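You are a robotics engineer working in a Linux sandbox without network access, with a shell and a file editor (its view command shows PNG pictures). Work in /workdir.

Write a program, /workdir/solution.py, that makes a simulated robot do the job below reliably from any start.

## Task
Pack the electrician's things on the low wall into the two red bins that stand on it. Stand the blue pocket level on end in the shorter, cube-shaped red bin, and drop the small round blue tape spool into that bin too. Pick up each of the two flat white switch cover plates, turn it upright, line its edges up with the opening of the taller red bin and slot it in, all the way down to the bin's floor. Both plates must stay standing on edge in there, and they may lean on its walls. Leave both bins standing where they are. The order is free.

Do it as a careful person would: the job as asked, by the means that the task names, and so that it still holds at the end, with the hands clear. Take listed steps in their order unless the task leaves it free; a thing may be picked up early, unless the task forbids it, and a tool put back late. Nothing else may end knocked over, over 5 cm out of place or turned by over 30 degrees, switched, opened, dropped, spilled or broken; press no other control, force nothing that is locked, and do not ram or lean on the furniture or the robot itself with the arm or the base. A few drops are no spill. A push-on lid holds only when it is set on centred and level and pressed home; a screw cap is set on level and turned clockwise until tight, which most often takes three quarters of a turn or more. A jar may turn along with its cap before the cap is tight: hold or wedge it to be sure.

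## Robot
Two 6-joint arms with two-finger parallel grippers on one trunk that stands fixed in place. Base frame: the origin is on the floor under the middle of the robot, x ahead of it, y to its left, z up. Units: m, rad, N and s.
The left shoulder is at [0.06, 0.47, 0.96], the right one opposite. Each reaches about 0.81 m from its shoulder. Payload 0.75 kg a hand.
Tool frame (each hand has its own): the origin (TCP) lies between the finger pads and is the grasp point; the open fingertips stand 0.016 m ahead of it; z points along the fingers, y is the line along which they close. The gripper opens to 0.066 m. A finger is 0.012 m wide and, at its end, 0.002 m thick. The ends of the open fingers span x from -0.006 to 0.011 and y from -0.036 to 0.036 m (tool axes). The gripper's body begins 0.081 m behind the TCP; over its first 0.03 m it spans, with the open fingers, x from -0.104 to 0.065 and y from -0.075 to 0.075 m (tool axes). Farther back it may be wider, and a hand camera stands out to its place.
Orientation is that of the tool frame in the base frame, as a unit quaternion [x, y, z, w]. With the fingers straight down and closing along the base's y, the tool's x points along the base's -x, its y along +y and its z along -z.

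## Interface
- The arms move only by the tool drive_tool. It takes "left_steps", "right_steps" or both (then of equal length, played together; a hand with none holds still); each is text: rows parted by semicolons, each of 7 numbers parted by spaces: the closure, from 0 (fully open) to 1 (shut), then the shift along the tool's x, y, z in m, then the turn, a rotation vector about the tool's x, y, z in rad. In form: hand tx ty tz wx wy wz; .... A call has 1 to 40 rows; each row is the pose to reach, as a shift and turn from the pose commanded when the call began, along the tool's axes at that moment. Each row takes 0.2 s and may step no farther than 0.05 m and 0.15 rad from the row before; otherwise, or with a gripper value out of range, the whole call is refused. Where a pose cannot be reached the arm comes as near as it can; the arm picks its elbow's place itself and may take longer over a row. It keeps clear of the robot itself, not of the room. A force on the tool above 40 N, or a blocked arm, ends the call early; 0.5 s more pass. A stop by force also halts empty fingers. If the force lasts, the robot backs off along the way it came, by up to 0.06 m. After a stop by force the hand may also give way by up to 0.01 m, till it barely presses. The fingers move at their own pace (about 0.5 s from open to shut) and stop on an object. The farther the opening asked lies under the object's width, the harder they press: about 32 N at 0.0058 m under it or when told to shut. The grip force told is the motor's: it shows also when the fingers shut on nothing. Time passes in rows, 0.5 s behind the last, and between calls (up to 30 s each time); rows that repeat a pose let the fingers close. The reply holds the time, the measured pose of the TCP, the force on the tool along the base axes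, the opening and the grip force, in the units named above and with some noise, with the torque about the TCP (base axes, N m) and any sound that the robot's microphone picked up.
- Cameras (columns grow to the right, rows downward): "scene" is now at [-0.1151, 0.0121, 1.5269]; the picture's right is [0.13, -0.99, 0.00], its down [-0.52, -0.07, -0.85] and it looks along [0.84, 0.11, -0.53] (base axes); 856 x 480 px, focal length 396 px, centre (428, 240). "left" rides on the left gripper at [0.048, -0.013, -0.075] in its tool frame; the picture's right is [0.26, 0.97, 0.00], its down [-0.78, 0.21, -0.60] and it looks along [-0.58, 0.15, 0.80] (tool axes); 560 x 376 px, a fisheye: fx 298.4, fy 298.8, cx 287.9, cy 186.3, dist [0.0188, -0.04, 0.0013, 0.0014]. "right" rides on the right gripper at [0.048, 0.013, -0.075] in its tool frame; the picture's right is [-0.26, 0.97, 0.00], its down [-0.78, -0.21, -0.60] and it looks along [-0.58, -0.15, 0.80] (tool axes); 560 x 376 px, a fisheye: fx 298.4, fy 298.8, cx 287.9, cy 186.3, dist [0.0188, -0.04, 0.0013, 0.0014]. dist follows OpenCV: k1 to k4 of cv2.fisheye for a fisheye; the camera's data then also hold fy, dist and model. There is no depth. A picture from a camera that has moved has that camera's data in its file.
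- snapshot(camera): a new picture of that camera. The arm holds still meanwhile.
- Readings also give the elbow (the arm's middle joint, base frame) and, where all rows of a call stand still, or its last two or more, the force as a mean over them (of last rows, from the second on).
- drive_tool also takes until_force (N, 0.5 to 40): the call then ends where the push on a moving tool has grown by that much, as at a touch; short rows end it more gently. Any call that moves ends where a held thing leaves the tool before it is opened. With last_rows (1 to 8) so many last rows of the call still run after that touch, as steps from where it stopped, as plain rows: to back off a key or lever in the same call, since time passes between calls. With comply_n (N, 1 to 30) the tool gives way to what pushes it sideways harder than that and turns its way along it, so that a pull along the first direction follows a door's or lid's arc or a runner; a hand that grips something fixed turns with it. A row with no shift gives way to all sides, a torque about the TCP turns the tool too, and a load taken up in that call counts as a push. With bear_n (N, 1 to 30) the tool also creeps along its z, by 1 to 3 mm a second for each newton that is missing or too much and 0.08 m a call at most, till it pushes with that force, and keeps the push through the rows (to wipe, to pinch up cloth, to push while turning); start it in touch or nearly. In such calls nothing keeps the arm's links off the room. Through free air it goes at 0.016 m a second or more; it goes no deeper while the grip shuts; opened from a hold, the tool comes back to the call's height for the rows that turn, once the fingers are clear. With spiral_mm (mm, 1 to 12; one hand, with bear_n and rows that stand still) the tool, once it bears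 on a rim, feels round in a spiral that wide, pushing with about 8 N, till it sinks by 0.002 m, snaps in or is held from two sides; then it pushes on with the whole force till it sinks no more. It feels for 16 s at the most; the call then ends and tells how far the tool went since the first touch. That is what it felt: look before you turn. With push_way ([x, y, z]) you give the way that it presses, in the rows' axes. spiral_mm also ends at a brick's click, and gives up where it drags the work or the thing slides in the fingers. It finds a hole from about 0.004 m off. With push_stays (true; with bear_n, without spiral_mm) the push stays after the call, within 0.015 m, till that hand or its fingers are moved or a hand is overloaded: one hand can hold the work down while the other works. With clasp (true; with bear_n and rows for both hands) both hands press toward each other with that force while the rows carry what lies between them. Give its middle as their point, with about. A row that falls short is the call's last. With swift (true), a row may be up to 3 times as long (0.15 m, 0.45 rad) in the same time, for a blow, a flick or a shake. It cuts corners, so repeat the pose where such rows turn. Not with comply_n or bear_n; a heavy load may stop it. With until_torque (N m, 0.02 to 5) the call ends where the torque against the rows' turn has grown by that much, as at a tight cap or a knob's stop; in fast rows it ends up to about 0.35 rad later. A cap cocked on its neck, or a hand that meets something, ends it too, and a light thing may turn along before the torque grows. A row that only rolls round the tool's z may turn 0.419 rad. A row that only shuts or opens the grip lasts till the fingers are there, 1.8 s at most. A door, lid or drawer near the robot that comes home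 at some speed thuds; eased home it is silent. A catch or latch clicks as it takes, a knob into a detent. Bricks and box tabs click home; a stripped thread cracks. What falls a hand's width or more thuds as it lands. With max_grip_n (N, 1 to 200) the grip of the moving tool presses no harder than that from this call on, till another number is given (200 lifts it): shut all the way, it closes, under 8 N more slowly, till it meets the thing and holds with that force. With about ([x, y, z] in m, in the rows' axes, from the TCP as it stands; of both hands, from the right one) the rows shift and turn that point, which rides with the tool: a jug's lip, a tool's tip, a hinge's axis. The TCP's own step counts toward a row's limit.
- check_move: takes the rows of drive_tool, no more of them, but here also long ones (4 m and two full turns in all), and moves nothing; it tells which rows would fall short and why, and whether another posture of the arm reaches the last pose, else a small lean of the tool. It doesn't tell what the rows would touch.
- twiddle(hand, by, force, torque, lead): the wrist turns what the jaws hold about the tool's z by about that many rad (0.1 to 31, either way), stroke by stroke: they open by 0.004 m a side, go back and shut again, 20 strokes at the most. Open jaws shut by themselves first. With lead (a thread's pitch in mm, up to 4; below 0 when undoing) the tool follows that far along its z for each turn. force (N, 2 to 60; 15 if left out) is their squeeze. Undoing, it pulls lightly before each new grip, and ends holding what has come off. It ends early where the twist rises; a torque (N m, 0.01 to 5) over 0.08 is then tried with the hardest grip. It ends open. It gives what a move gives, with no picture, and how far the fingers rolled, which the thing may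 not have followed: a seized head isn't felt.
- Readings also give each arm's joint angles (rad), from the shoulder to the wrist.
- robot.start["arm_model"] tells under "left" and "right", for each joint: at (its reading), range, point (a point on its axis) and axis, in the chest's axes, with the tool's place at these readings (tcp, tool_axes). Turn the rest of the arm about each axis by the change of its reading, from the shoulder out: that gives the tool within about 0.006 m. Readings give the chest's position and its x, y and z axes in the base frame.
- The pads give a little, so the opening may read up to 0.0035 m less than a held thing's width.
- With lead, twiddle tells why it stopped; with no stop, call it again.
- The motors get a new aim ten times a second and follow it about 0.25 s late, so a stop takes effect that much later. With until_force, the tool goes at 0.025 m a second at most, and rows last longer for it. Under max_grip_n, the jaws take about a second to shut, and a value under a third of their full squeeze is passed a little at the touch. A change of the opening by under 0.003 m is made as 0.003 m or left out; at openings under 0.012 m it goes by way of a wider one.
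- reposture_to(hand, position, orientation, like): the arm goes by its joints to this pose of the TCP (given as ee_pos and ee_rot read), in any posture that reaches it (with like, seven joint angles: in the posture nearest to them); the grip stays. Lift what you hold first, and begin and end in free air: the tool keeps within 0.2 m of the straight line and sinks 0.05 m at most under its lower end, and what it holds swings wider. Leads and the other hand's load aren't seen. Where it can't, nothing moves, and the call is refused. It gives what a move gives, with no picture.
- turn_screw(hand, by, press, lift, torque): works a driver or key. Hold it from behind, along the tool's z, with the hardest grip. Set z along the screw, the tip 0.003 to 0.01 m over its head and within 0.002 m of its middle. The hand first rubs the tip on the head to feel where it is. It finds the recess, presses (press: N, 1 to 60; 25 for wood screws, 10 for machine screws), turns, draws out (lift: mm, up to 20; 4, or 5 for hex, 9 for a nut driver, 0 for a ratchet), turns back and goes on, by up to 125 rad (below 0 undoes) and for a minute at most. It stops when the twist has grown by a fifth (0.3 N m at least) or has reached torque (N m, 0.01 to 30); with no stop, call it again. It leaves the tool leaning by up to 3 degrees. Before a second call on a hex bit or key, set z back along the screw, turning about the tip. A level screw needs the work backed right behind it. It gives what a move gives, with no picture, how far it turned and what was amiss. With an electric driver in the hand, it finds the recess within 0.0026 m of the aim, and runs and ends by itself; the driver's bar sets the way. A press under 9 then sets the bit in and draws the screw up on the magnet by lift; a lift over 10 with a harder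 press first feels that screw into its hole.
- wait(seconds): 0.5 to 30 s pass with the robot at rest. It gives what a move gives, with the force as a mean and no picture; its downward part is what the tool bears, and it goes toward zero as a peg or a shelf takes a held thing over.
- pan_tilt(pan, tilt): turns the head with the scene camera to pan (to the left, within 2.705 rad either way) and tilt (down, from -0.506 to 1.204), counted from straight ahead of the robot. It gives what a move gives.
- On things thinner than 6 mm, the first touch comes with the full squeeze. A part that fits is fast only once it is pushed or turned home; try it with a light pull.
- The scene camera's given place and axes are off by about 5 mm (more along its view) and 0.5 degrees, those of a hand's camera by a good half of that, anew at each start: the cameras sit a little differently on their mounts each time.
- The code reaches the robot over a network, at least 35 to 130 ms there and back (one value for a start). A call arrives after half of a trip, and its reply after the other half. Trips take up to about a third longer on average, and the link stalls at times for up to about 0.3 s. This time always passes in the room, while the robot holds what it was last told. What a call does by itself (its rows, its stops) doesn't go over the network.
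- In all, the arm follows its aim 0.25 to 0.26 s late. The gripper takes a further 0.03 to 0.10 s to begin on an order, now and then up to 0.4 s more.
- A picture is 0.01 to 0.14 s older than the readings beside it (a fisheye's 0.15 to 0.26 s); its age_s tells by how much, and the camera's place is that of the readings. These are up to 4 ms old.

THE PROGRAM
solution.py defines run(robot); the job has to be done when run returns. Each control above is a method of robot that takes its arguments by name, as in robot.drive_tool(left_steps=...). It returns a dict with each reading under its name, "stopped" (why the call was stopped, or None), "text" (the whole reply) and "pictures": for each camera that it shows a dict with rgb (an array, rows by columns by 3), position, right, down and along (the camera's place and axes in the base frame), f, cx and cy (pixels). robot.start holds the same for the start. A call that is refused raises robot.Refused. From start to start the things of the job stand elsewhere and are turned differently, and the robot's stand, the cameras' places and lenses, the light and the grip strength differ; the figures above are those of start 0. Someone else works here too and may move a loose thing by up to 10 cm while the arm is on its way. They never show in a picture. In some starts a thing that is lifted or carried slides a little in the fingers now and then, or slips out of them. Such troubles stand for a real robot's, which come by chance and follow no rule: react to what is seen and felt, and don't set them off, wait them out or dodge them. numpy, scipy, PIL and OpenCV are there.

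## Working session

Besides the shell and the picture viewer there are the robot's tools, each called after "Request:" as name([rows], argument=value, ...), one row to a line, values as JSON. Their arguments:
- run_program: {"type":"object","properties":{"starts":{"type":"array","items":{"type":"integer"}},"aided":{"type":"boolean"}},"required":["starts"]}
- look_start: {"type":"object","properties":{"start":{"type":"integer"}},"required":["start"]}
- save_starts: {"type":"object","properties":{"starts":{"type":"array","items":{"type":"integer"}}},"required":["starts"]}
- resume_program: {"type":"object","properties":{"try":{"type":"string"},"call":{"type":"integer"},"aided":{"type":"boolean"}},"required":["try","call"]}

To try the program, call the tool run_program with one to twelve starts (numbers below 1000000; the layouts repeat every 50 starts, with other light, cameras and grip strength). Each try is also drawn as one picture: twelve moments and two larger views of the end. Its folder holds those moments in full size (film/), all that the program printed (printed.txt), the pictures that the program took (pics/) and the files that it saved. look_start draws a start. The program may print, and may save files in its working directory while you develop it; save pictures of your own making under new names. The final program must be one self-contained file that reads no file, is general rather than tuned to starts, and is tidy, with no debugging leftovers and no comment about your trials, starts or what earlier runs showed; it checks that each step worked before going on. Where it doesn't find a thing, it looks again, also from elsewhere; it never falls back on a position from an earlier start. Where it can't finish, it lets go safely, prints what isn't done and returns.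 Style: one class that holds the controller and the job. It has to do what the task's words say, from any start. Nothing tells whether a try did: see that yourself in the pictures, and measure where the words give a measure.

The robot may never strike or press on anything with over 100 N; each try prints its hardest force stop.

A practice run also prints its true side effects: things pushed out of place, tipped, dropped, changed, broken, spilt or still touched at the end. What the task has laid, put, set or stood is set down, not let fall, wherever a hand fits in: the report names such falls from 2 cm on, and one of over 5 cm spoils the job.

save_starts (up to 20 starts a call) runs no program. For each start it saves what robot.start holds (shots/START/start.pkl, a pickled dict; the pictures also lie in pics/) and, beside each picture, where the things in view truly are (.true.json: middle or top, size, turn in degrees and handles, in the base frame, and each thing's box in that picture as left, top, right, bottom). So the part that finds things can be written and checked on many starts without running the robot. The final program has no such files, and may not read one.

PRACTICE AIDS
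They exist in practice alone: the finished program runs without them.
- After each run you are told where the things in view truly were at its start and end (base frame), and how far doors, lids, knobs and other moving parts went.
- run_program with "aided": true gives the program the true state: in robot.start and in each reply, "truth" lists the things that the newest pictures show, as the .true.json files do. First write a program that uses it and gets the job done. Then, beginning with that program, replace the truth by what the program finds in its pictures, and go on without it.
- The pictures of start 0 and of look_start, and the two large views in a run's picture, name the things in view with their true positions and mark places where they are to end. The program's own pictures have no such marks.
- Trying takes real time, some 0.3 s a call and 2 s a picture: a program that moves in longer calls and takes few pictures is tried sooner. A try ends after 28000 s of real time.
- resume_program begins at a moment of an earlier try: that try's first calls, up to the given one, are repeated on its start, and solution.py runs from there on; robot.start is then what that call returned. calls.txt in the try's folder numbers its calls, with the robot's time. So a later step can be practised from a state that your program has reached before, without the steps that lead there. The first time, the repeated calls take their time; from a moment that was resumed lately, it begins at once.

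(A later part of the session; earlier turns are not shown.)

Request:
run_program(starts=[0,1,3,14,4,5], aided=true)

```text
start 0: the program ran to its end; ended at 300 s after 255 calls; force stops 0; side effects: none; picture: runs/015_start0/film.png
truly, at the start (base frame, m): pocket level middle [0.59, 0.247, 0.883], turned 66.0 degrees; thread tape spool middle [0.554, -0.022, 0.878], turned -22.0 degrees; switch cover plate middle [0.565, -0.328, 0.875], turned 14.0 degrees; switch cover plate middle [0.56, -0.447, 0.875], turned -90.0 degrees; tall parts bin middle [0.572, -0.14, 0.939], turned 105.0 degrees; shed door key middle [0.531, 0.619, 0.873], turned to -0.0 degrees (shut -22.0, open 22.0); side door key middle [0.57, 0.639, 0.873], turned to 0.0 degrees (shut -22.0, open 22.0); key bunch middle [0.57, 0.557, 0.879], turned -90.0 degrees
truly, at the end (base frame, m): pocket level middle [0.594, 0.398, 0.961], turned 137.0 degrees; parts bin top [0.57, 0.42, 0.876], turned -90.0 degrees; thread tape spool middle [0.558, 0.429, 0.882], turned 40.0 degrees; switch cover plate middle [0.555, -0.144, 0.93], turned 15.0 degrees; tall parts bin top [0.571, -0.14, 0.876], turned 105.0 degrees; bottle cap middle [0.575, -0.69, 1.162], turned -90.0 degrees; steel water bottle middle [0.575, -0.69, 0.997], turned -90.0 degrees; sealed wire nut pack middle [0.564, -0.576, 0.906], turned -100.0 degrees; shed door key middle [0.531, 0.619, 0.873], turned to -0.0 degrees (shut -22.0, open 22.0); key bunch middle [0.57, 0.557, 0.879], turned -90.0 degrees; parts bin middle [0.57, 0.42, 0.919], turned -90.0 degrees; side door key middle [0.57, 0.639, 0.873], turned to 0.0 degrees (shut -22.0, open 22.0)
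truly, parts that move: shed door key turns from -22 (shut) to 22 (open) degrees: -0 at the start, -0 to -0 on the way, -0 at the end; side door key turns from -22 (shut) to 22 (open) degrees: 0 at the start, 0 to 0 on the way, 0 at the end; front door key turns from -22 (shut) to 22 (open) degrees: 0 at the start, 0 to 0 on the way, 0 at the end
0.99/15; tall 0.91/58 (1,-3,0,1°); firs 1.00/31 (1,-2,-0,-0°);
      lower 2 -0.5 92.8
      lower 3 -0.8 61.0
 v61 c244 right sur 0 tall 0.95/71 (1,-3,0,1°); firs 0.83/31 (1,-2,1,-1°);
      lower 4 -1.0 29.4
      lower 5 2.1 2.1
   release right at [ 0.5696 -0.1387  0.9905] err [ 1.6 -0.7  2.1] 0.9° F [-15.9, -7.1, -2.2] gap 0.0043
   c247 gap 0.013 -> 0.0133
   c249 gap 0.066 -> 0.0658
   TRUTH [('pocket level', [0.594, 0.398, 0.961], 137.0), ('thread tape ', [0.558, 0.429, 0.882], 40.0), ('switch cover', [0.555, -0.144, 0.93], 15.0), ('switch cover', [0.562, -0.143, 0.93], 15.0), ('tall parts b', [0.571, -0.14, 0.939], 105.0), ('parts bin', [0.57, 0.42, 0.919], -90.0)]
 v62 c253 right sur 2 tall 0.92/139 (2,-2,0,0°); cube 0.55/35 (2,-0,0,-0°);
   SLOTTED [-0.09 -0.09  0.16 -0.11 -0.11  0.15 -0.11 -0.11  0.12 -0.14 -0.14  0.12
 -0.14 -0.14  0.07] [-0.012  0.454]
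calls 255 pictures 62 real 298 s sim 299.5 offsets [-1.1 -0.2  0.2  2.9 -0.5  4.1 -0.3 -0.1 -0.2 -0.   0.7 -0.8]
............................................................................................................................................................................................................................................................................................................................................................................................................................................................................................................................................................................................................................................................................................................................................................................................................................................................................................................................................................................................................................................................................................................................................................................................................................................................................................................................................................................................................................................................................................................................................................

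start 1: the program ran to its end; ended at 289 s after 239 calls; force stops 0; side effects: thread tape on the floor; picture: runs/015_start1/film.png
truly, at the start (base frame, m): pocket level middle [0.556, 0.208, 0.883], turned -121.0 degrees; thread tape spool middle [0.59, -0.067, 0.878], turned 108.0 degrees; switch cover plate middle [0.557, -0.317, 0.875], turned -178.0 degrees; switch cover plate middle [0.56, -0.447, 0.875], turned -90.0 degrees; tall parts bin middle [0.573, -0.187, 0.939], turned 114.0 degrees
truly, at the end (base frame, m): pocket level middle [0.584, 0.385, 0.961], turned -74.0 degrees; parts bin top [0.555, 0.406, 0.876], turned 11.0 degrees; thread tape spool middle [1.469, -0.071, 0.006], turned 88.0 degrees; switch cover plate middle [0.554, -0.195, 0.924], turned -156.0 degrees; tall parts bin top [0.557, -0.194, 0.876], turned 114.0 degrees; bottle cap middle [0.575, -0.691, 1.162], turned -90.0 degrees; steel water bottle middle [0.575, -0.691, 0.997], turned -90.0 degrees; sealed wire nut pack middle [0.564, -0.576, 0.906], turned -100.0 degrees; shed door key middle [0.531, 0.619, 0.873], turned to -0.0 degrees (shut -22.0, open 22.0); parts bin middle [0.555, 0.406, 0.919], turned 11.0 degrees; key bunch middle [0.57, 0.557, 0.879], turned -90.0 degrees; side door key middle [0.57, 0.639, 0.873], turned to 0.0 degrees (shut -22.0, open 22.0)
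truly, parts that move: shed door key turns from -22 (shut) to 22 (open) degrees: -0 at the start, -0 to -0 on the way, -0 at the end; side door key turns from -22 (shut) to 22 (open) degrees: 0 at the start, 0 to 0 on the way, 0 at the end; front door key turns from -22 (shut) to 22 (open) degrees: 0 at the start, 0 to 0 on the way, 0 at the end
1,0,-1°); firs 0.93/63 (5,0,0,-0°);
      lower 2 -0.2 86.3
      lower 3 -0.3 57.1
 v55 c229 right sur 1 tall 0.96/73 (4,1,0,-1°); firs 0.87/52 (5,0,0,0°);
      lower 4 0.8 29.1
      lower 5 1.0 1.0
   release right at [ 0.5687 -0.1859  0.9976] err [-0.6  0.6  1. ] 0.5° F [5.8, 2.2, 7.2] gap 0.0043
   c232 gap 0.013 -> 0.0133
   c234 gap 0.066 -> 0.0659
   TRUTH [('pocket level', [0.584, 0.385, 0.961], -74.0), ('thread tape ', [1.469, -0.071, 0.006], 88.0), ('switch cover', [0.554, -0.195, 0.924], -156.0), ('switch cover', [0.557, -0.194, 0.927], 24.0), ('tall parts b', [0.557, -0.194, 0.939], 114.0), ('parts bin', [0.555, 0.406, 0.919], 11.0)]
 v56 c237 right sur 2 tall 0.02/134 (20,8,0,-1°); cube 0.92/18 (4,4,0,-1°); leve 0.74/4 (8,5,0,-67°);
   SLOTTED [-0.01 -0.21 -0.15 -0.02 -0.23 -0.17 -0.03 -0.23 -0.17 -0.02 -0.26 -0.24
 -0.06 -0.26 -0.16] [ 0.018 -0.506]
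calls 239 pictures 56 real 288 s sim 289.2 offsets [ 0.4  0.8 -1.2 -2.6  0.7  0.2  0.3 -0.  -0.  -0.5 -1.8 -1. ]
............................................................................................................................................................................................................................................................................................................................................................................................................................................................................................................................................................................................................................................................................................................................................................................................................................................................................................................................................................................................................................................................................................................................................................................................................................................................................................................................................................................................................................................................................................................................................................

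start 3: the program ran to its end; ended at 307 s after 266 calls; force stops 0; side effects: none; picture: runs/015_start3/film.png
truly, at the start (base frame, m): pocket level middle [0.576, 0.231, 0.883], turned 65.0 degrees; thread tape spool middle [0.541, 0.019, 0.878], turned 45.0 degrees; switch cover plate middle [0.591, -0.273, 0.875], turned -80.0 degrees; switch cover plate middle [0.56, -0.416, 0.875], turned -144.0 degrees; tall parts bin middle [0.556, -0.091, 0.939], turned 22.0 degrees; parts bin middle [0.568, 0.413, 0.919], turned 9.0 degrees
truly, at the end (base frame, m): pocket level middle [0.599, 0.393, 0.961], turned 162.0 degrees; parts bin top [0.569, 0.413, 0.876], turned 9.0 degrees; thread tape spool middle [0.556, 0.419, 0.882], turned 50.0 degrees; tall parts bin top [0.561, -0.114, 0.876], turned 10.0 degrees; switch cover plate middle [0.561, -0.114, 0.928], turned -80.0 degrees; bottle cap middle [0.575, -0.691, 1.162], turned -90.0 degrees; steel water bottle middle [0.575, -0.691, 0.997], turned -90.0 degrees; sealed wire nut pack middle [0.564, -0.576, 0.906], turned -100.0 degrees; shed door key middle [0.531, 0.619, 0.873], turned to -0.0 degrees (shut -22.0, open 22.0); key bunch middle [0.57, 0.557, 0.879], turned -90.0 degrees; parts bin middle [0.569, 0.413, 0.919], turned 9.0 degrees; side door key middle [0.57, 0.639, 0.873], turned to 0.0 degrees (shut -22.0, open 22.0)
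truly, parts that move: shed door key turns from -22 (shut) to 22 (open) degrees: -0 at the start, -0 to -0 on the way, -0 at the end; side door key turns from -22 (shut) to 22 (open) degrees: 0 at the start, 0 to 0 on the way, 0 at the end; front door key turns from -22 (shut) to 22 (open) degrees: 0 at the start, 0 to 0 on the way, 0 at the end
,53°); seco 0.99/25 (11,-0,-0,1°);
      lower 2 -0.4 85.8
      lower 3 0.8 57.9
 v61 c254 right sur 0 tall 0.98/64 (10,-0,1,-0°); cube 0.51/51 (10,1,0,-0°); leve 0.51/4 (11,2,-1,53°); seco 1.00/25 (10,-1,-1,1°);
      lower 4 2.1 30.5
      lower 5 2.4 2.4
   release right at [ 0.573  -0.0962  0.9971] err [ 0.  -1.3  2.4] 0.6° F [3.7, 2.3, 6.8] gap 0.0045
   c257 gap 0.013 -> 0.0134
   c259 gap 0.066 -> 0.0655
   TRUTH [('pocket level', [0.599, 0.393, 0.961], 162.0), ('thread tape ', [0.556, 0.419, 0.882], 50.0), ('switch cover', [0.559, -0.117, 0.923], 100.0), ('switch cover', [0.561, -0.114, 0.928], -80.0), ('tall parts b', [0.561, -0.114, 0.939], 10.0), ('parts bin', [0.569, 0.413, 0.919], 9.0)]
 v62 c264 right sur 0 tall 0.01/125 (5,23,1,12°);
   SLOTTED [-0.79 -0.64 -0.29 -0.81 -0.72 -0.34 -0.8  -0.66 -0.28 -0.83 -0.86 -0.43
 -0.83 -0.78 -0.26] [0.022 0.087]
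calls 266 pictures 62 real 298 s sim 306.8 offsets [-1.5 -0.1 -0.   3.2 -2.2 -0.7 -1.2  0.1 -0.4  2.6 -2.1 -0.1]
............................................................................................................................................................................................................................................................................................................................................................................................................................................................................................................................................................................................................................................................................................................................................................................................................................................................................................................................................................................................................................................................................................................................................................................................................................................................................................................................................................................................................................................................................................................................................................

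start 14: the program ran to its end; ended at 328 s after 273 calls; force stops 0; side effects: none; picture: runs/015_start14/film.png
truly, at the start (base frame, m): pocket level middle [0.59, 0.243, 0.883], turned -108.0 degrees; thread tape spool middle [0.567, 0.096, 0.878], turned 119.0 degrees; switch cover plate middle [0.563, -0.204, 0.875], turned -134.0 degrees; switch cover plate middle [0.56, -0.447, 0.875], turned -90.0 degrees; tall parts bin middle [0.569, -0.055, 0.939], turned 121.0 degrees; parts bin middle [0.574, 0.444, 0.919], turned -93.0 degrees
truly, at the end (base frame, m): pocket level middle [0.598, 0.471, 0.961], turned -131.0 degrees; parts bin top [0.574, 0.444, 0.876], turned -93.0 degrees; thread tape spool middle [0.563, 0.433, 0.882], turned -163.0 degrees; tall parts bin top [0.569, -0.056, 0.876], turned 122.0 degrees; bottle cap middle [0.575, -0.691, 1.162], turned -90.0 degrees; steel water bottle middle [0.575, -0.691, 0.997], turned -90.0 degrees; sealed wire nut pack middle [0.564, -0.576, 0.906], turned -100.0 degrees; shed door key middle [0.531, 0.619, 0.873], turned to -0.0 degrees (shut -22.0, open 22.0); parts bin middle [0.574, 0.444, 0.919], turned -93.0 degrees; key bunch middle [0.57, 0.557, 0.879], turned -90.0 degrees; side door key middle [0.57, 0.639, 0.873], turned to 0.0 degrees (shut -22.0, open 22.0)
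truly, parts that move: shed door key turns from -22 (shut) to 22 (open) degrees: -0 at the start, -0 to -0 on the way, -0 at the end; side door key turns from -22 (shut) to 22 (open) degrees: 0 at the start, 0 to 0 on the way, 0 at the end; front door key turns from -22 (shut) to 22 (open) degrees: 0 at the start, 0 to 0 on the way, 0 at the end
    lower 0 -0.8 121.5
      lower 1 2.4 98.5
 v63 c259 right sur 0 firs 0.96/18 (1,4,-1,-2°);
      lower 2 0.2 72.0
      lower 3 0.3 48.0
 v64 c263 right sur 2 tall 0.97/14 (3,3,1,0°); firs 1.00/16 (1,3,-1,-4°);
      lower 4 2.0 25.6
      lower 5 1.8 1.8
   release right at [ 0.5694 -0.0422  1.0088] err [ 0.2 -0.2  1.8] 0.5° F [4.3, 3.5, 7.5] gap 0.0042
   c266 gap 0.013 -> 0.0132
   c268 gap 0.066 -> 0.0656
   TRUTH [('pocket level', [0.598, 0.471, 0.961], -131.0), ('thread tape ', [0.563, 0.433, 0.882], -163.0), ('switch cover', [0.55, -0.073, 0.932], -148.0), ('switch cover', [0.568, -0.053, 0.93], 8.0), ('tall parts b', [0.569, -0.056, 0.939], 122.0), ('parts bin', [0.574, 0.444, 0.919], -93.0)]
 v65 c271 right sur 2 tall 0.94/134 (2,4,1,0°);
   SLOTTED [-0.15 -0.15  0.22 -0.17 -0.17  0.21 -0.17 -0.17  0.2  -0.2  -0.2  -0.2
 -0.2  -0.2   0.15] [-0.015  0.332]
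calls 273 pictures 65 real 304 s sim 328.0 offsets [ 0.8  0.3 -0.5 -3.1 -0.1  2.7 -0.5  0.2 -0.6  1.6  0.1  2.7]
............................................................................................................................................................................................................................................................................................................................................................................................................................................................................................................................................................................................................................................................................................................................................................................................................................................................................................................................................................................................................................................................................................................................................................................................................................................................................................................................................................................................................................................................................................................................................................

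start 4: the program ran to its end; ended at 396 s after 325 calls; force stops 0; side effects: none; picture: runs/015_start4/film.png
truly, at the start (base frame, m): pocket level middle [0.59, 0.138, 0.883], turned 106.0 degrees; thread tape spool middle [0.598, -0.091, 0.878], turned -3.0 degrees; switch cover plate middle [0.55, -0.38, 0.875], turned -90.0 degrees; switch cover plate middle [0.56, -0.497, 0.875], turned -90.0 degrees; tall parts bin middle [0.57, -0.25, 0.939], turned -90.0 degrees
truly, at the end (base frame, m): pocket level middle [0.594, 0.354, 0.961], turned 1.0 degrees; parts bin top [0.561, 0.372, 0.876], turned 15.0 degrees; thread tape spool middle [0.563, 0.389, 0.882], turned 112.0 degrees; switch cover plate middle [0.552, -0.255, 0.93], turned 0.0 degrees; tall parts bin top [0.568, -0.25, 0.876], turned -90.0 degrees; bottle cap middle [0.575, -0.741, 1.162], turned -90.0 degrees; shed door key middle [0.531, 0.569, 0.873], turned to -0.0 degrees (shut -22.0, open 22.0); sealed wire nut pack middle [0.564, -0.626, 0.906], turned -100.0 degrees; steel water bottle middle [0.575, -0.741, 0.997], turned -90.0 degrees; key bunch middle [0.57, 0.507, 0.879], turned -90.0 degrees; side door key middle [0.57, 0.589, 0.873], turned to 0.0 degrees (shut -22.0, open 22.0); parts bin middle [0.561, 0.372, 0.919], turned 15.0 degrees; front door key middle [0.609, 0.569, 0.873], turned to 0.0 degrees (shut -22.0, open 22.0)
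truly, parts that move: front door key turns from -22 (shut) to 22 (open) degrees: 0 at the start, 0 to 0 on the way, 0 at the end; shed door key turns from -22 (shut) to 22 (open) degrees: -0 at the start, -0 to -0 on the way, -0 at the end; side door key turns from -22 (shut) to 22 (open) degrees: 0 at the start, 0 to 0 on the way, 0 at the end
l 1.00/12; tall 0.89/74 (2,-2,0,-0°); firs 0.99/62 (1,-2,1,-1°);
      lower 2 1.1 92.8
      lower 3 1.5 62.2
 v77 c316 right sur 3 tall 0.98/58 (1,-2,0,-0°); firs 0.80/54 (0,-2,1,-1°);
      lower 4 0.8 30.8
      lower 5 -0.3 -0.3
   release right at [ 0.5655 -0.2487  0.9908] err [-1.2  1.  -0.3] 0.4° F [-19.0, -7.4, -5.3] gap 0.0044
   c319 gap 0.013 -> 0.0134
   c321 gap 0.066 -> 0.0660
   TRUTH [('pocket level', [0.594, 0.354, 0.961], 1.0), ('thread tape ', [0.563, 0.389, 0.882], 112.0), ('switch cover', [0.552, -0.255, 0.93], 0.0), ('switch cover', [0.559, -0.249, 0.93], 180.0), ('tall parts b', [0.568, -0.25, 0.939], -90.0), ('parts bin', [0.561, 0.372, 0.919], 15.0)]
 v78 c324 right sur 0 tall 0.94/136 (2,-2,0,-0°); cube 0.38/7 (3,3,1,1°);
   SLOTTED [ 0.22 -0.14 -0.14  0.18 -0.16 -0.16  0.2  -0.16 -0.16  0.14 -0.19 -0.19
  0.16 -0.19 -0.19] [ 0.012 -0.454]
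calls 325 pictures 78 real 379 s sim 396.1 offsets [-2.  -0.2 -0.1  4.2 -0.3 -0.6  1.   0.5 -0.8 -3.1  0.5 -0.8]
............................................................................................................................................................................................................................................................................................................................................................................................................................................................................................................................................................................................................................................................................................................................................................................................................................................................................................................................................................................................................................................................................................................................................................................................................................................................................................................................................................................................................................................................................................................................................................

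start 5: the program ran to its end; ended at 197 s after 163 calls; force stops 1, the hardest at 40 N; side effects: none; picture: runs/015_start5/film.png
truly, at the start (base frame, m): pocket level middle [0.57, 0.271, 0.883], turned -87.0 degrees; thread tape spool middle [0.562, 0.087, 0.878], turned 61.0 degrees; switch cover plate middle [0.576, -0.325, 0.875], turned 169.0 degrees; switch cover plate middle [0.56, -0.447, 0.875], turned -90.0 degrees; tall parts bin middle [0.571, -0.123, 0.939], turned -64.0 degrees; shed door key middle [0.531, 0.619, 0.873], turned to -0.0 degrees (shut -22.0, open 22.0); side door key middle [0.57, 0.639, 0.873], turned to 0.0 degrees (shut -22.0, open 22.0); key bunch middle [0.57, 0.557, 0.879], turned -90.0 degrees
truly, at the end (base frame, m): pocket level middle [0.595, 0.396, 0.961], turned -43.0 degrees; parts bin top [0.57, 0.42, 0.876], turned -90.0 degrees; thread tape spool middle [0.558, 0.435, 0.882], turned 62.0 degrees; tall parts bin top [0.571, -0.123, 0.876], turned -64.0 degrees; switch cover plate middle [0.56, -0.447, 0.875], turned -90.0 degrees; bottle cap middle [0.575, -0.691, 1.162], turned -90.0 degrees; steel water bottle middle [0.575, -0.691, 0.997], turned -90.0 degrees; sealed wire nut pack middle [0.564, -0.576, 0.906], turned -100.0 degrees; shed door key middle [0.531, 0.619, 0.873], turned to -0.0 degrees (shut -22.0, open 22.0); parts bin middle [0.57, 0.42, 0.919], turned -90.0 degrees; key bunch middle [0.57, 0.557, 0.879], turned -90.0 degrees; side door key middle [0.57, 0.639, 0.873], turned to 0.0 degrees (shut -22.0, open 22.0)
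truly, parts that move: shed door key turns from -22 (shut) to 22 (open) degrees: -0 at the start, -0 to -0 on the way, -0 at the end; side door key turns from -22 (shut) to 22 (open) degrees: 0 at the start, 0 to 0 on the way, 0 at the end; front door key turns from -22 (shut) to 22 (open) degrees: 0 at the start, 0 to 0 on the way, 0 at the end
try: experiment(P)
         ~~~~~~~~~~^^^
  File "solution.py", line 1718, in experiment
    def experiment(P): P.work()
                       ~~~~~~^^
  File "solution.py", line 1626, in work
    step()
    ~~~~^^
  File "solution.py", line 1567, in pack_plate
    self.fetch_plate(hand, plate)
    ~~~~~~~~~~~~~~~~^^^^^^^^^^^^^
  File "solution.py", line 1553, in fetch_plate
    slotting = self.plan_slotting(hand, plate, [(angle * 0.00002, self.plate_hold(angle)) for angle in range(0, 76, 15)])
  File "solution.py", line 1170, in plan_slotting
    others = [placed(other.model.body, other.pose) for other in self.plates if other.packed]
              ~~~~~~^^^^^^^^^^^^^^^^^^^^^^^^^^^^^^
  File "solution.py", line 137, in placed
    normals = body.planes[:, :3] @ pose[:3, :3].T
                                   ~~~~^^^^^^^^
TypeError: 'NoneType' object is not subscriptable

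calls 161 pictures 36 real 184 s sim 196.3 offsets [ 0.2 -0.4  0.6 -1.4 -1.1  1.6 -0.4  0.5 -1.   0.2  1.3 -3.4]
............................................................................................................................................................................................................................................................................................................................................................................................................................................................................................................................................................................................................................................................................................................................................................................................................................................................................................................................................................................................................................................................................................................................................................................................................................................................................................................................................................................................................................................................................................................................................................
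```

```bash
cd /workdir/dev; ls; wc -l p*.py; cat p4_exec.py
```

```text
build.sh
devtools.py
e1.py
e2.py
e3.py
harness.py
lib.py
off.py
p1_base.py
p2_ctrl.py
p3_job.py
p4_exec.py
p5_run.py
sheet.py
show.sh
t1.py
t10.py
t11.py
t12.py
t13.py
t14.py
t15.py
t16.py
t17.py
t18.py
t19.py
t2.py
t3.py
t4.py
t5.py
t6.py
t7.py
t8.py
t9.py
track.py
vis.py
x1.py
x2.py
x3.py
x4.py
  399 p1_base.py
  595 p2_ctrl.py
  299 p3_job.py
  339 p4_exec.py
    4 p5_run.py
 1636 total

    # ------------------------------------------------------------ keeping track of things

    def park(self, hand):
        if np.abs(self.parking(hand) - self.arms[hand].goal).max() > 0.2:
            self.travel(hand, self.parking(hand))

    def loose(self):
        return [thing for thing in self.things.values() if thing.model and not thing.holder and not thing.packed]

    def survey(self):
        """Finds, with the head's camera, the things that aren't where they were thought to be."""
        missing = self.loose()
        for pan, tilt in ((0, 0.75), (0.35, 0.85), (-0.35, 0.85)):
            self.order("pan_tilt", pan=pan, tilt=tilt)
            view = self.take("scene")
            if self.wall.pose is None:
                self.find_wall(view)
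            report = self.fit(view).report
            missing = self.find(view, [thing for thing in missing if thing.pose is None
                                       or report[thing.name].shown > 12 and report[thing.name].worst < 0.4])
            if not missing:
                break
        for thing in self.loose():
            if thing.pose is not None and thing.missed_at is not None and apart(thing.pose, thing.missed_at)[0] < 0.008:
                thing.least -= 0.15
            thing.missed_at = None
        self.fence_off()

    def play(self, thing):
        """How far a thing may have shifted and turned unnoticed: in the fingers, or on the wall."""
        if thing.holder:
            return [0.005, 0.0007, 0.005, 1 * DEG, 6 * DEG, 1 * DEG]
        return [0.007, 0.007, 0, 0, 0, 5 * DEG]

    def reconsider(self, view, thing, seen):
        """Starts a thing afresh if it fits the picture clearly better nearby; tells whether it does."""
        pose, covariance = thing.pose, self.covariance.copy()
        guesses = [pose]
        if thing.holder:
            guesses += [pose @ frame(X * shift) for shift in (-0.015, 0.015, -0.035, 0.035)]
            guesses += [spin(Y, angle * DEG) @ pose for angle in (-15, 15, -32, 32)]
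        best = self.choose(view, thing, guesses, self.play(thing))
        if best.worst > 0.65 and best.match * best.shown > 1.15 * seen.match * seen.shown:
            return True
        thing.pose, self.covariance = pose, covariance
        return False

    def confirm(self, camera, *things, trusting=False):
        """Looks, and makes sure that the things are about where they are thought to be."""
        view = self.take(camera)
        for thing in things:
            if thing.holder and not self.gripping(thing.holder):
                raise Setback(f"the {thing.name} has slipped out of the fingers")
            if thing.holder:
                self.blur(thing.slot, np.multiply(self.play(thing), 0.2))
        report = self.fit(view).report
        for thing in things:
            seen = report[thing.name]
            if seen.shown < 13 or seen.worst > thing.least or thing.holder and (trusting or thing is self.spool):
                continue
            if not self.reconsider(view, thing, seen) and not thing.holder:
                thing.missed_at, thing.pose = thing.pose, None
                raise Setback(f"the {thing.name} isn't where it was")
        self.absorb(view)

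    def gripping(self, hand):
        return self.reading[f"{hand}_finger_gap"] > 0.002

    def peer(self, hand, vessel):
        """Looks into a bin from above; gives the eye, the rays through the opening and their colours."""
        self.set_gap(hand, FULL_GAP)
        self.travel(hand, self.viewpoint(hand, vessel.pose[:3, 3] + Z * 0.04, 0, 0.18))
        view = self.look(hand)
        camera, half = self.poses_in(view, self.state)[0], vessel.model.size / 2
        steps = np.linspace(-0.9, 0.9, 60)
        spots = carried(vessel.pose, np.array(list(itertools.product(steps, steps, [1]))) * half)
        pixels = project(view.lens, camera, spots)[None]
        free = sampled(view.free, pixels)[0] > 0.99
        return camera[:3, 3], unit(spots - camera[:3, 3])[free], sampled(cv2.blur(view.image, (3, 3)), pixels)[0][free]

    def calibrate(self, hand, *things):
        """Looks at things from two sides, which tells how far the arm is off its readings."""
        if self.arms[hand].calibrated:
            return
        middle = np.mean([thing.pose[:3, 3] for thing in things], axis=0)
        self.travel(hand, self.viewpoint(hand, middle, 30, 0.28, -10))
        self.look(hand)
        self.travel(hand, self.viewpoint(hand, middle, 5, 0.24, 15))
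        view = self.take(hand)
        if any(thing is self.tall for thing in things):
            self.choose(view, self.tall, [self.tall.pose, self.tall.pose @ spin(Z, math.pi / 2)], self.play(self.tall))
        self.absorb(view)
        self.arms[hand].calibrated = True

    def take_turn(self, hand):
        """Gets the other arm out of the way."""
        self.park(HANDS[hand == "left"])

    # ------------------------------------------------------------ picking up and setting down

    def arrive(self, hand, make_plan, *things):
        """Goes to the start of a plan, and plans again till a look from there bears the plan out."""
        for _ in range(4):
            plan = make_plan()
            if not plan:
                raise Setback(f"the {hand} hand finds no way to reach the {things[0].name}")
            before = [thing.pose for thing in things]
            if not self.held(hand) and self.arms[hand].gap != plan.gap:
                self.set_gap(hand, plan.gap)
            self.travel(hand, plan.q)
            self.confirm(hand, *things)
            changes = np.array([apart(pose, thing.pose) for pose, thing in zip(before, things)])
            if np.all(changes < (0.005, 4 * DEG)):
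                plan.relative = [inverse(before[0]) @ pose for pose in plan.poses]
                return plan
        raise Setback(f"the {things[0].name} doesn't stay put")

    def back_out(self, hand):
        way_out, self.arms[hand].way_out = self.arms[hand].way_out, []
        if way_out:
            self.follow(hand, way_out)

    def pick(self, hand, thing, make_plan):
        """Takes hold of a thing by a plan, looking on the way in, and lifts it."""
        plan = self.arrive(hand, make_plan, thing)
        *approach, grasp = plan.relative
        camera = "scene" if thing.model is MODELS["plate"] else hand
        self.arms[hand].way_out = plan.poses[-2::-1]
        for stops, speed in (([*approach, between(approach[-1], grasp, 0.55)], 0.08), ([grasp], 0.04)):
            before = thing.pose
            self.follow(hand, [thing.pose @ stop for stop in stops], speed)
            self.confirm(camera, thing)
            if apart(before, thing.pose)[0] > 0.005:
                raise Setback(f"the {thing.name} has shifted")
        self.settle(hand, 0.003)
        self.set_gap(hand, 0)
        if not thing.model.grips[0] < self.reading[f"{hand}_finger_gap"] < thing.model.grips[1]:
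            self.set_gap(hand, plan.gap)
            raise Setback(f"the fingers didn't close on the {thing.name}")
        thing.lay_at = thing.pose @ plan.end
        self.put(thing, self.seated(thing, inverse(self.tool(hand)) @ thing.lay_at),
                 [0.002, 0.0005, 0.002, 1 * DEG, 3 * DEG, 1 * DEG], hand)
        self.arms[hand].way_out = []
        self.follow(hand, [self.stand_off(hand, self.tool(hand), Z * 0.035)], 0.05)
        self.confirm(camera, thing)

    def seated(self, thing, pose):
        """A thing's pose in the hand once the fingers have squared it and centred it."""
        faces = pose[:3, 2 if thing.model is MODELS["plate"] else 1]
        if thing is self.spool:
            faces = unit(Y - pose[1, 2] * pose[:3, 2])
        squared = frame(turn=np.cross(faces * np.sign(faces[1]), Y)) @ pose
        return frame(-Y * squared[1, 3]) @ squared

    def lower(self, hand, target, path, looks=(), feel=0.0):
        """Takes the load along a path in a target's frame, looking before some of its stops.

        With feel it goes up to that much further, till the arm falls behind its aim because
        the load stands. An arm that falls behind well before the end has met something.
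        """
        load, arm = self.held(hand), self.arms[hand]
        if feel:
            path = path[:-1] + [frame(Z * height) @ path[-1] for height in np.arange(0.012, -feel - 0.001, -0.004)]
        for k, stop in enumerate(path):
            if k in looks:
                self.confirm(hand, target, load, trusting=True)
            arm.way_out.insert(0, self.tool_at(hand, arm.goal))
            goal = target.pose @ stop @ inverse(load.pose)
            self.follow(hand, [goal], 0.05)
            behind = self.tool(hand)[2, 3] - goal[2, 3]
            left = behind + stop[2, 3] - path[-1][2, 3] - feel
            print("      lower", k, round(behind * 1000, 1), round(left * 1000, 1))
            if behind > 0.007:
                self.follow(hand, [frame(Z * (behind - 0.003)) @ goal], 0.05)
                if left > 0.025:
                    raise Setback(f"the {load.name} has met something on its way down")
            if behind > 0.0038 and left < 0.025:
                return

    def release(self, hand, gap):
        """Opens the fingers; the load is then a thing of the room again."""
        load = self.held(hand)
        pose = self.place(load)
        self.set_gap(hand, gap)
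        self.put(load, pose, [0.003] * 3 + [2 * DEG] * 3)
        return load

    # ------------------------------------------------------------ the level and the spool

    def pack_level(self):
        hand, level, cube = "left", self.level, self.cube
        self.take_turn(hand)
        self.calibrate(hand, level, cube)
        if not level.holder:
            self.pick(hand, level, lambda: self.plan_level(hand))
        plan = self.arrive(hand, lambda: self.plan_standing(hand, level.pose), cube, level)
        self.confirm("scene", level)
        self.lower(hand, cube, plan.path, (2, 3), feel=0.008)
        self.release(hand, plan.gap).packed = True
        self.arms[hand].way_out = [self.tool(hand) @ frame(-Z * 0.06)]
        self.back_out(hand)
        self.look(hand)

    def relay_spool(self):
        """The right hand moves the spool to where the left one reaches it."""
        hand, spool = "right", self.spool
        self.take_turn(hand)
        self.calibrate(hand, self.tall, self.plates[0] if self.plates[0].pose is not None else spool)
        if not spool.holder:
            self.pick(hand, spool, lambda: self.plan_spool(hand, spool.pose))
        plan = self.arrive(hand, lambda: self.plan_relay(hand), spool)
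        self.lower(hand, self.wall, plan.path)
        self.release(hand, FULL_GAP)
        self.put(spool, frame((*spool.pose[:2, 3], WALL_TOP + spool.model.size[2] / 2)), self.play(spool))
        self.back_out(hand)
        self.confirm(hand, spool)

    def pack_spool(self):
        hand, spool, cube = "left", self.spool, self.cube
        if spool.holder == "right" or not spool.holder and not self.plan_spool(hand, spool.pose):
            self.relay_spool()
        self.take_turn(hand)
        self.calibrate(hand, cube)
        if not spool.holder:
            self.pick(hand, spool, lambda: self.plan_spool(hand, spool.pose))
        plan = self.arrive(hand, lambda: self.plan_drop(hand), cube, spool)
        self.lower(hand, cube, plan.path, (2,))
        self.release(hand, plan.gap).packed = True
        spool.pose = None
        self.back_out(hand)
        eye, rays, rgb = self.peer(hand, cube)
        beside = np.isinf(first_hit(placed(self.level.model.body, self.level.pose), eye, rays, 0.004))
        print("   SPOOL", np.mean(beside * likeness("blue", rgb)), beside.mean(), len(rays))

    # ------------------------------------------------------------ the plates

    def stroke(self, hand, plate, hold):
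        """Slides a plate under two fingertips, one stroke of the way to where it can be pinched."""
        plan = self.arrive(hand, lambda: self.plan_sliding(hand, plate, hold), plate)
        self.arms[hand].way_out = plan.poses[:1]
        self.follow(hand, [frame(Z * 0.008) @ plate.pose @ plan.hold])
        self.confirm(hand, plate)
        self.follow(hand, [frame(-Z * 0.004) @ plate.pose @ plan.hold], 0.025)
        self.confirm(hand, plate)
        start, grip = plate.pose, inverse(plate.pose) @ self.tool(hand)
        grip = frame((*grip[:2, 3], plan.hold[2, 3] - 0.004)) @ frame(turn=turn_of(grip))
        self.arms[hand].way_out = [self.stand_off(hand, plan.finish @ grip, Z * 0.044)]
        self.follow(hand, [between(start, plan.finish, share) @ grip for share in np.linspace(0, 1, 6)[1:]], 0.05)
        self.back_out(hand)
        view = self.take(hand)
        guesses = [frame(plan.finish[:3, 3], turn_of(between(start, plan.finish, share))) for share in (1, 0.8, 0.55)]
        if self.choose(view, plate, guesses + [start], self.play(plate)).worst < 0.5:
            plate.pose = None
            raise Setback(f"the {plate.name} didn't slide as planned")
        self.absorb(view)

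    def fetch_plate(self, hand, plate):
        """Slides a plate's end out over the wall's edge and pinches it there."""
        slotting = self.plan_slotting(hand, plate, [(angle * 0.00002, self.plate_hold(angle)) for angle in range(0, 76, 15)])
        if not slotting:
            raise Setback(f"no way found to slot the {plate.name} in")
        for _ in range(8):
            if self.plan_pickup(hand, plate, plate.pose, slotting.hold):
                return self.pick(hand, plate, lambda: self.plan_pickup(hand, plate, plate.pose, slotting.hold, 0.002))
            self.stroke(hand, plate, slotting.hold)
        raise Setback(f"the {plate.name} doesn't get to the wall's edge")

    def pack_plate(self, plate):
        hand, tall = "right", self.tall
        self.take_turn(hand)
        self.calibrate(hand, tall, plate)
        if not plate.holder:
            self.fetch_plate(hand, plate)
        plan = self.arrive(hand, lambda: self.plan_slotting(hand, plate, [(0, inverse(plate.pose))]), tall, plate)
        self.confirm("scene", plate)
        self.lower(hand, tall, plan.path, (2, 4))
        self.release(hand, plan.gap).packed = True
        self.arms[hand].way_out = [self.stand_off(hand, self.tool(hand), Z * 0.05)]
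        plate.pose = None
        self.back_out(hand)
        self.find_slotted(hand, plate, *plan.stand[:2])

    def find_slotted(self, hand, plate, turn, aside):
        """Tells from a plate's upper part, which alone gets light in the bin, how it has come to rest."""
        eye, rays, rgb = self.peer(hand, self.tall)
        light = ramp(rgb[:, 1], 32, 55) * ramp(rgb[:, 1] / (rgb[:, 0] + 3), 0.55, 0.72)
        blocked = first_hit(self.obstacles(plate, wall=False), eye, rays)
        for other in self.plates:
            if other.packed and other is not plate:
                light[np.isfinite(first_hit(placed(other.model.body, other.pose), eye, rays, 0.002))] *= 0.5

        def score(pose):
            hit = first_hit(placed(plate.model.body, pose), eye, rays)
            shown = hit < blocked + 0.012
            upper = shown & (eye[2] + np.minimum(hit, 1) * rays[:, 2] > pose[2, 3] + 0.02)
            return light[upper].sum() / (upper.sum() + 20) - 3 * np.mean(light * ~shown)

        stands = [(foot, lean) for foot in aside + np.array([0, -0.004, 0.004, -0.01, 0.01])
                  for lean in (self.resting_lean(turn, foot, -1), 0, self.resting_lean(turn, foot, 1))]
        scores = [score(self.tall.pose @ self.slotted(turn, *stand)) - 5 * abs(stand[0] - aside) for stand in stands]
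        print("   SLOTTED", np.round(scores, 2), np.round(stands[np.argmax(scores)], 3))
        self.put(plate, self.tall.pose @ self.slotted(turn, *stands[np.argmax(scores)]), [0] * 6)

    # ------------------------------------------------------------ the job

    def prepare(self):
        for hand in HANDS:
            self.swing(hand, self.parking(hand))
            self.sight_fingers(hand)
        self.survey()

    def recover(self):
        """Gets the hands out of tight places and finds out where the things are."""
        for hand in HANDS:
            load = self.held(hand)
            if load and not self.gripping(hand):
                load.pose = load.holder = None
            self.back_out(hand)
            if not self.held(hand):
                self.park(hand)
        self.survey()

    def work(self):
        self.prepare()
        plates = sorted(self.plates, key=lambda plate: -plate.pose[1, 3])
        steps = [(self.level, self.pack_level), (self.spool, self.pack_spool),
                 *[(plate, partial(self.pack_plate, plate)) for plate in plates]]
        for thing, step in steps:
            for _ in range(5):
                try:
                    if not thing.packed and thing.pose is not None:
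                        step()
                    break
                except Setback as setback:
                    print(f"Setback: {setback}")
                    self.recover()
        for hand in HANDS:
            self.park(hand)
```

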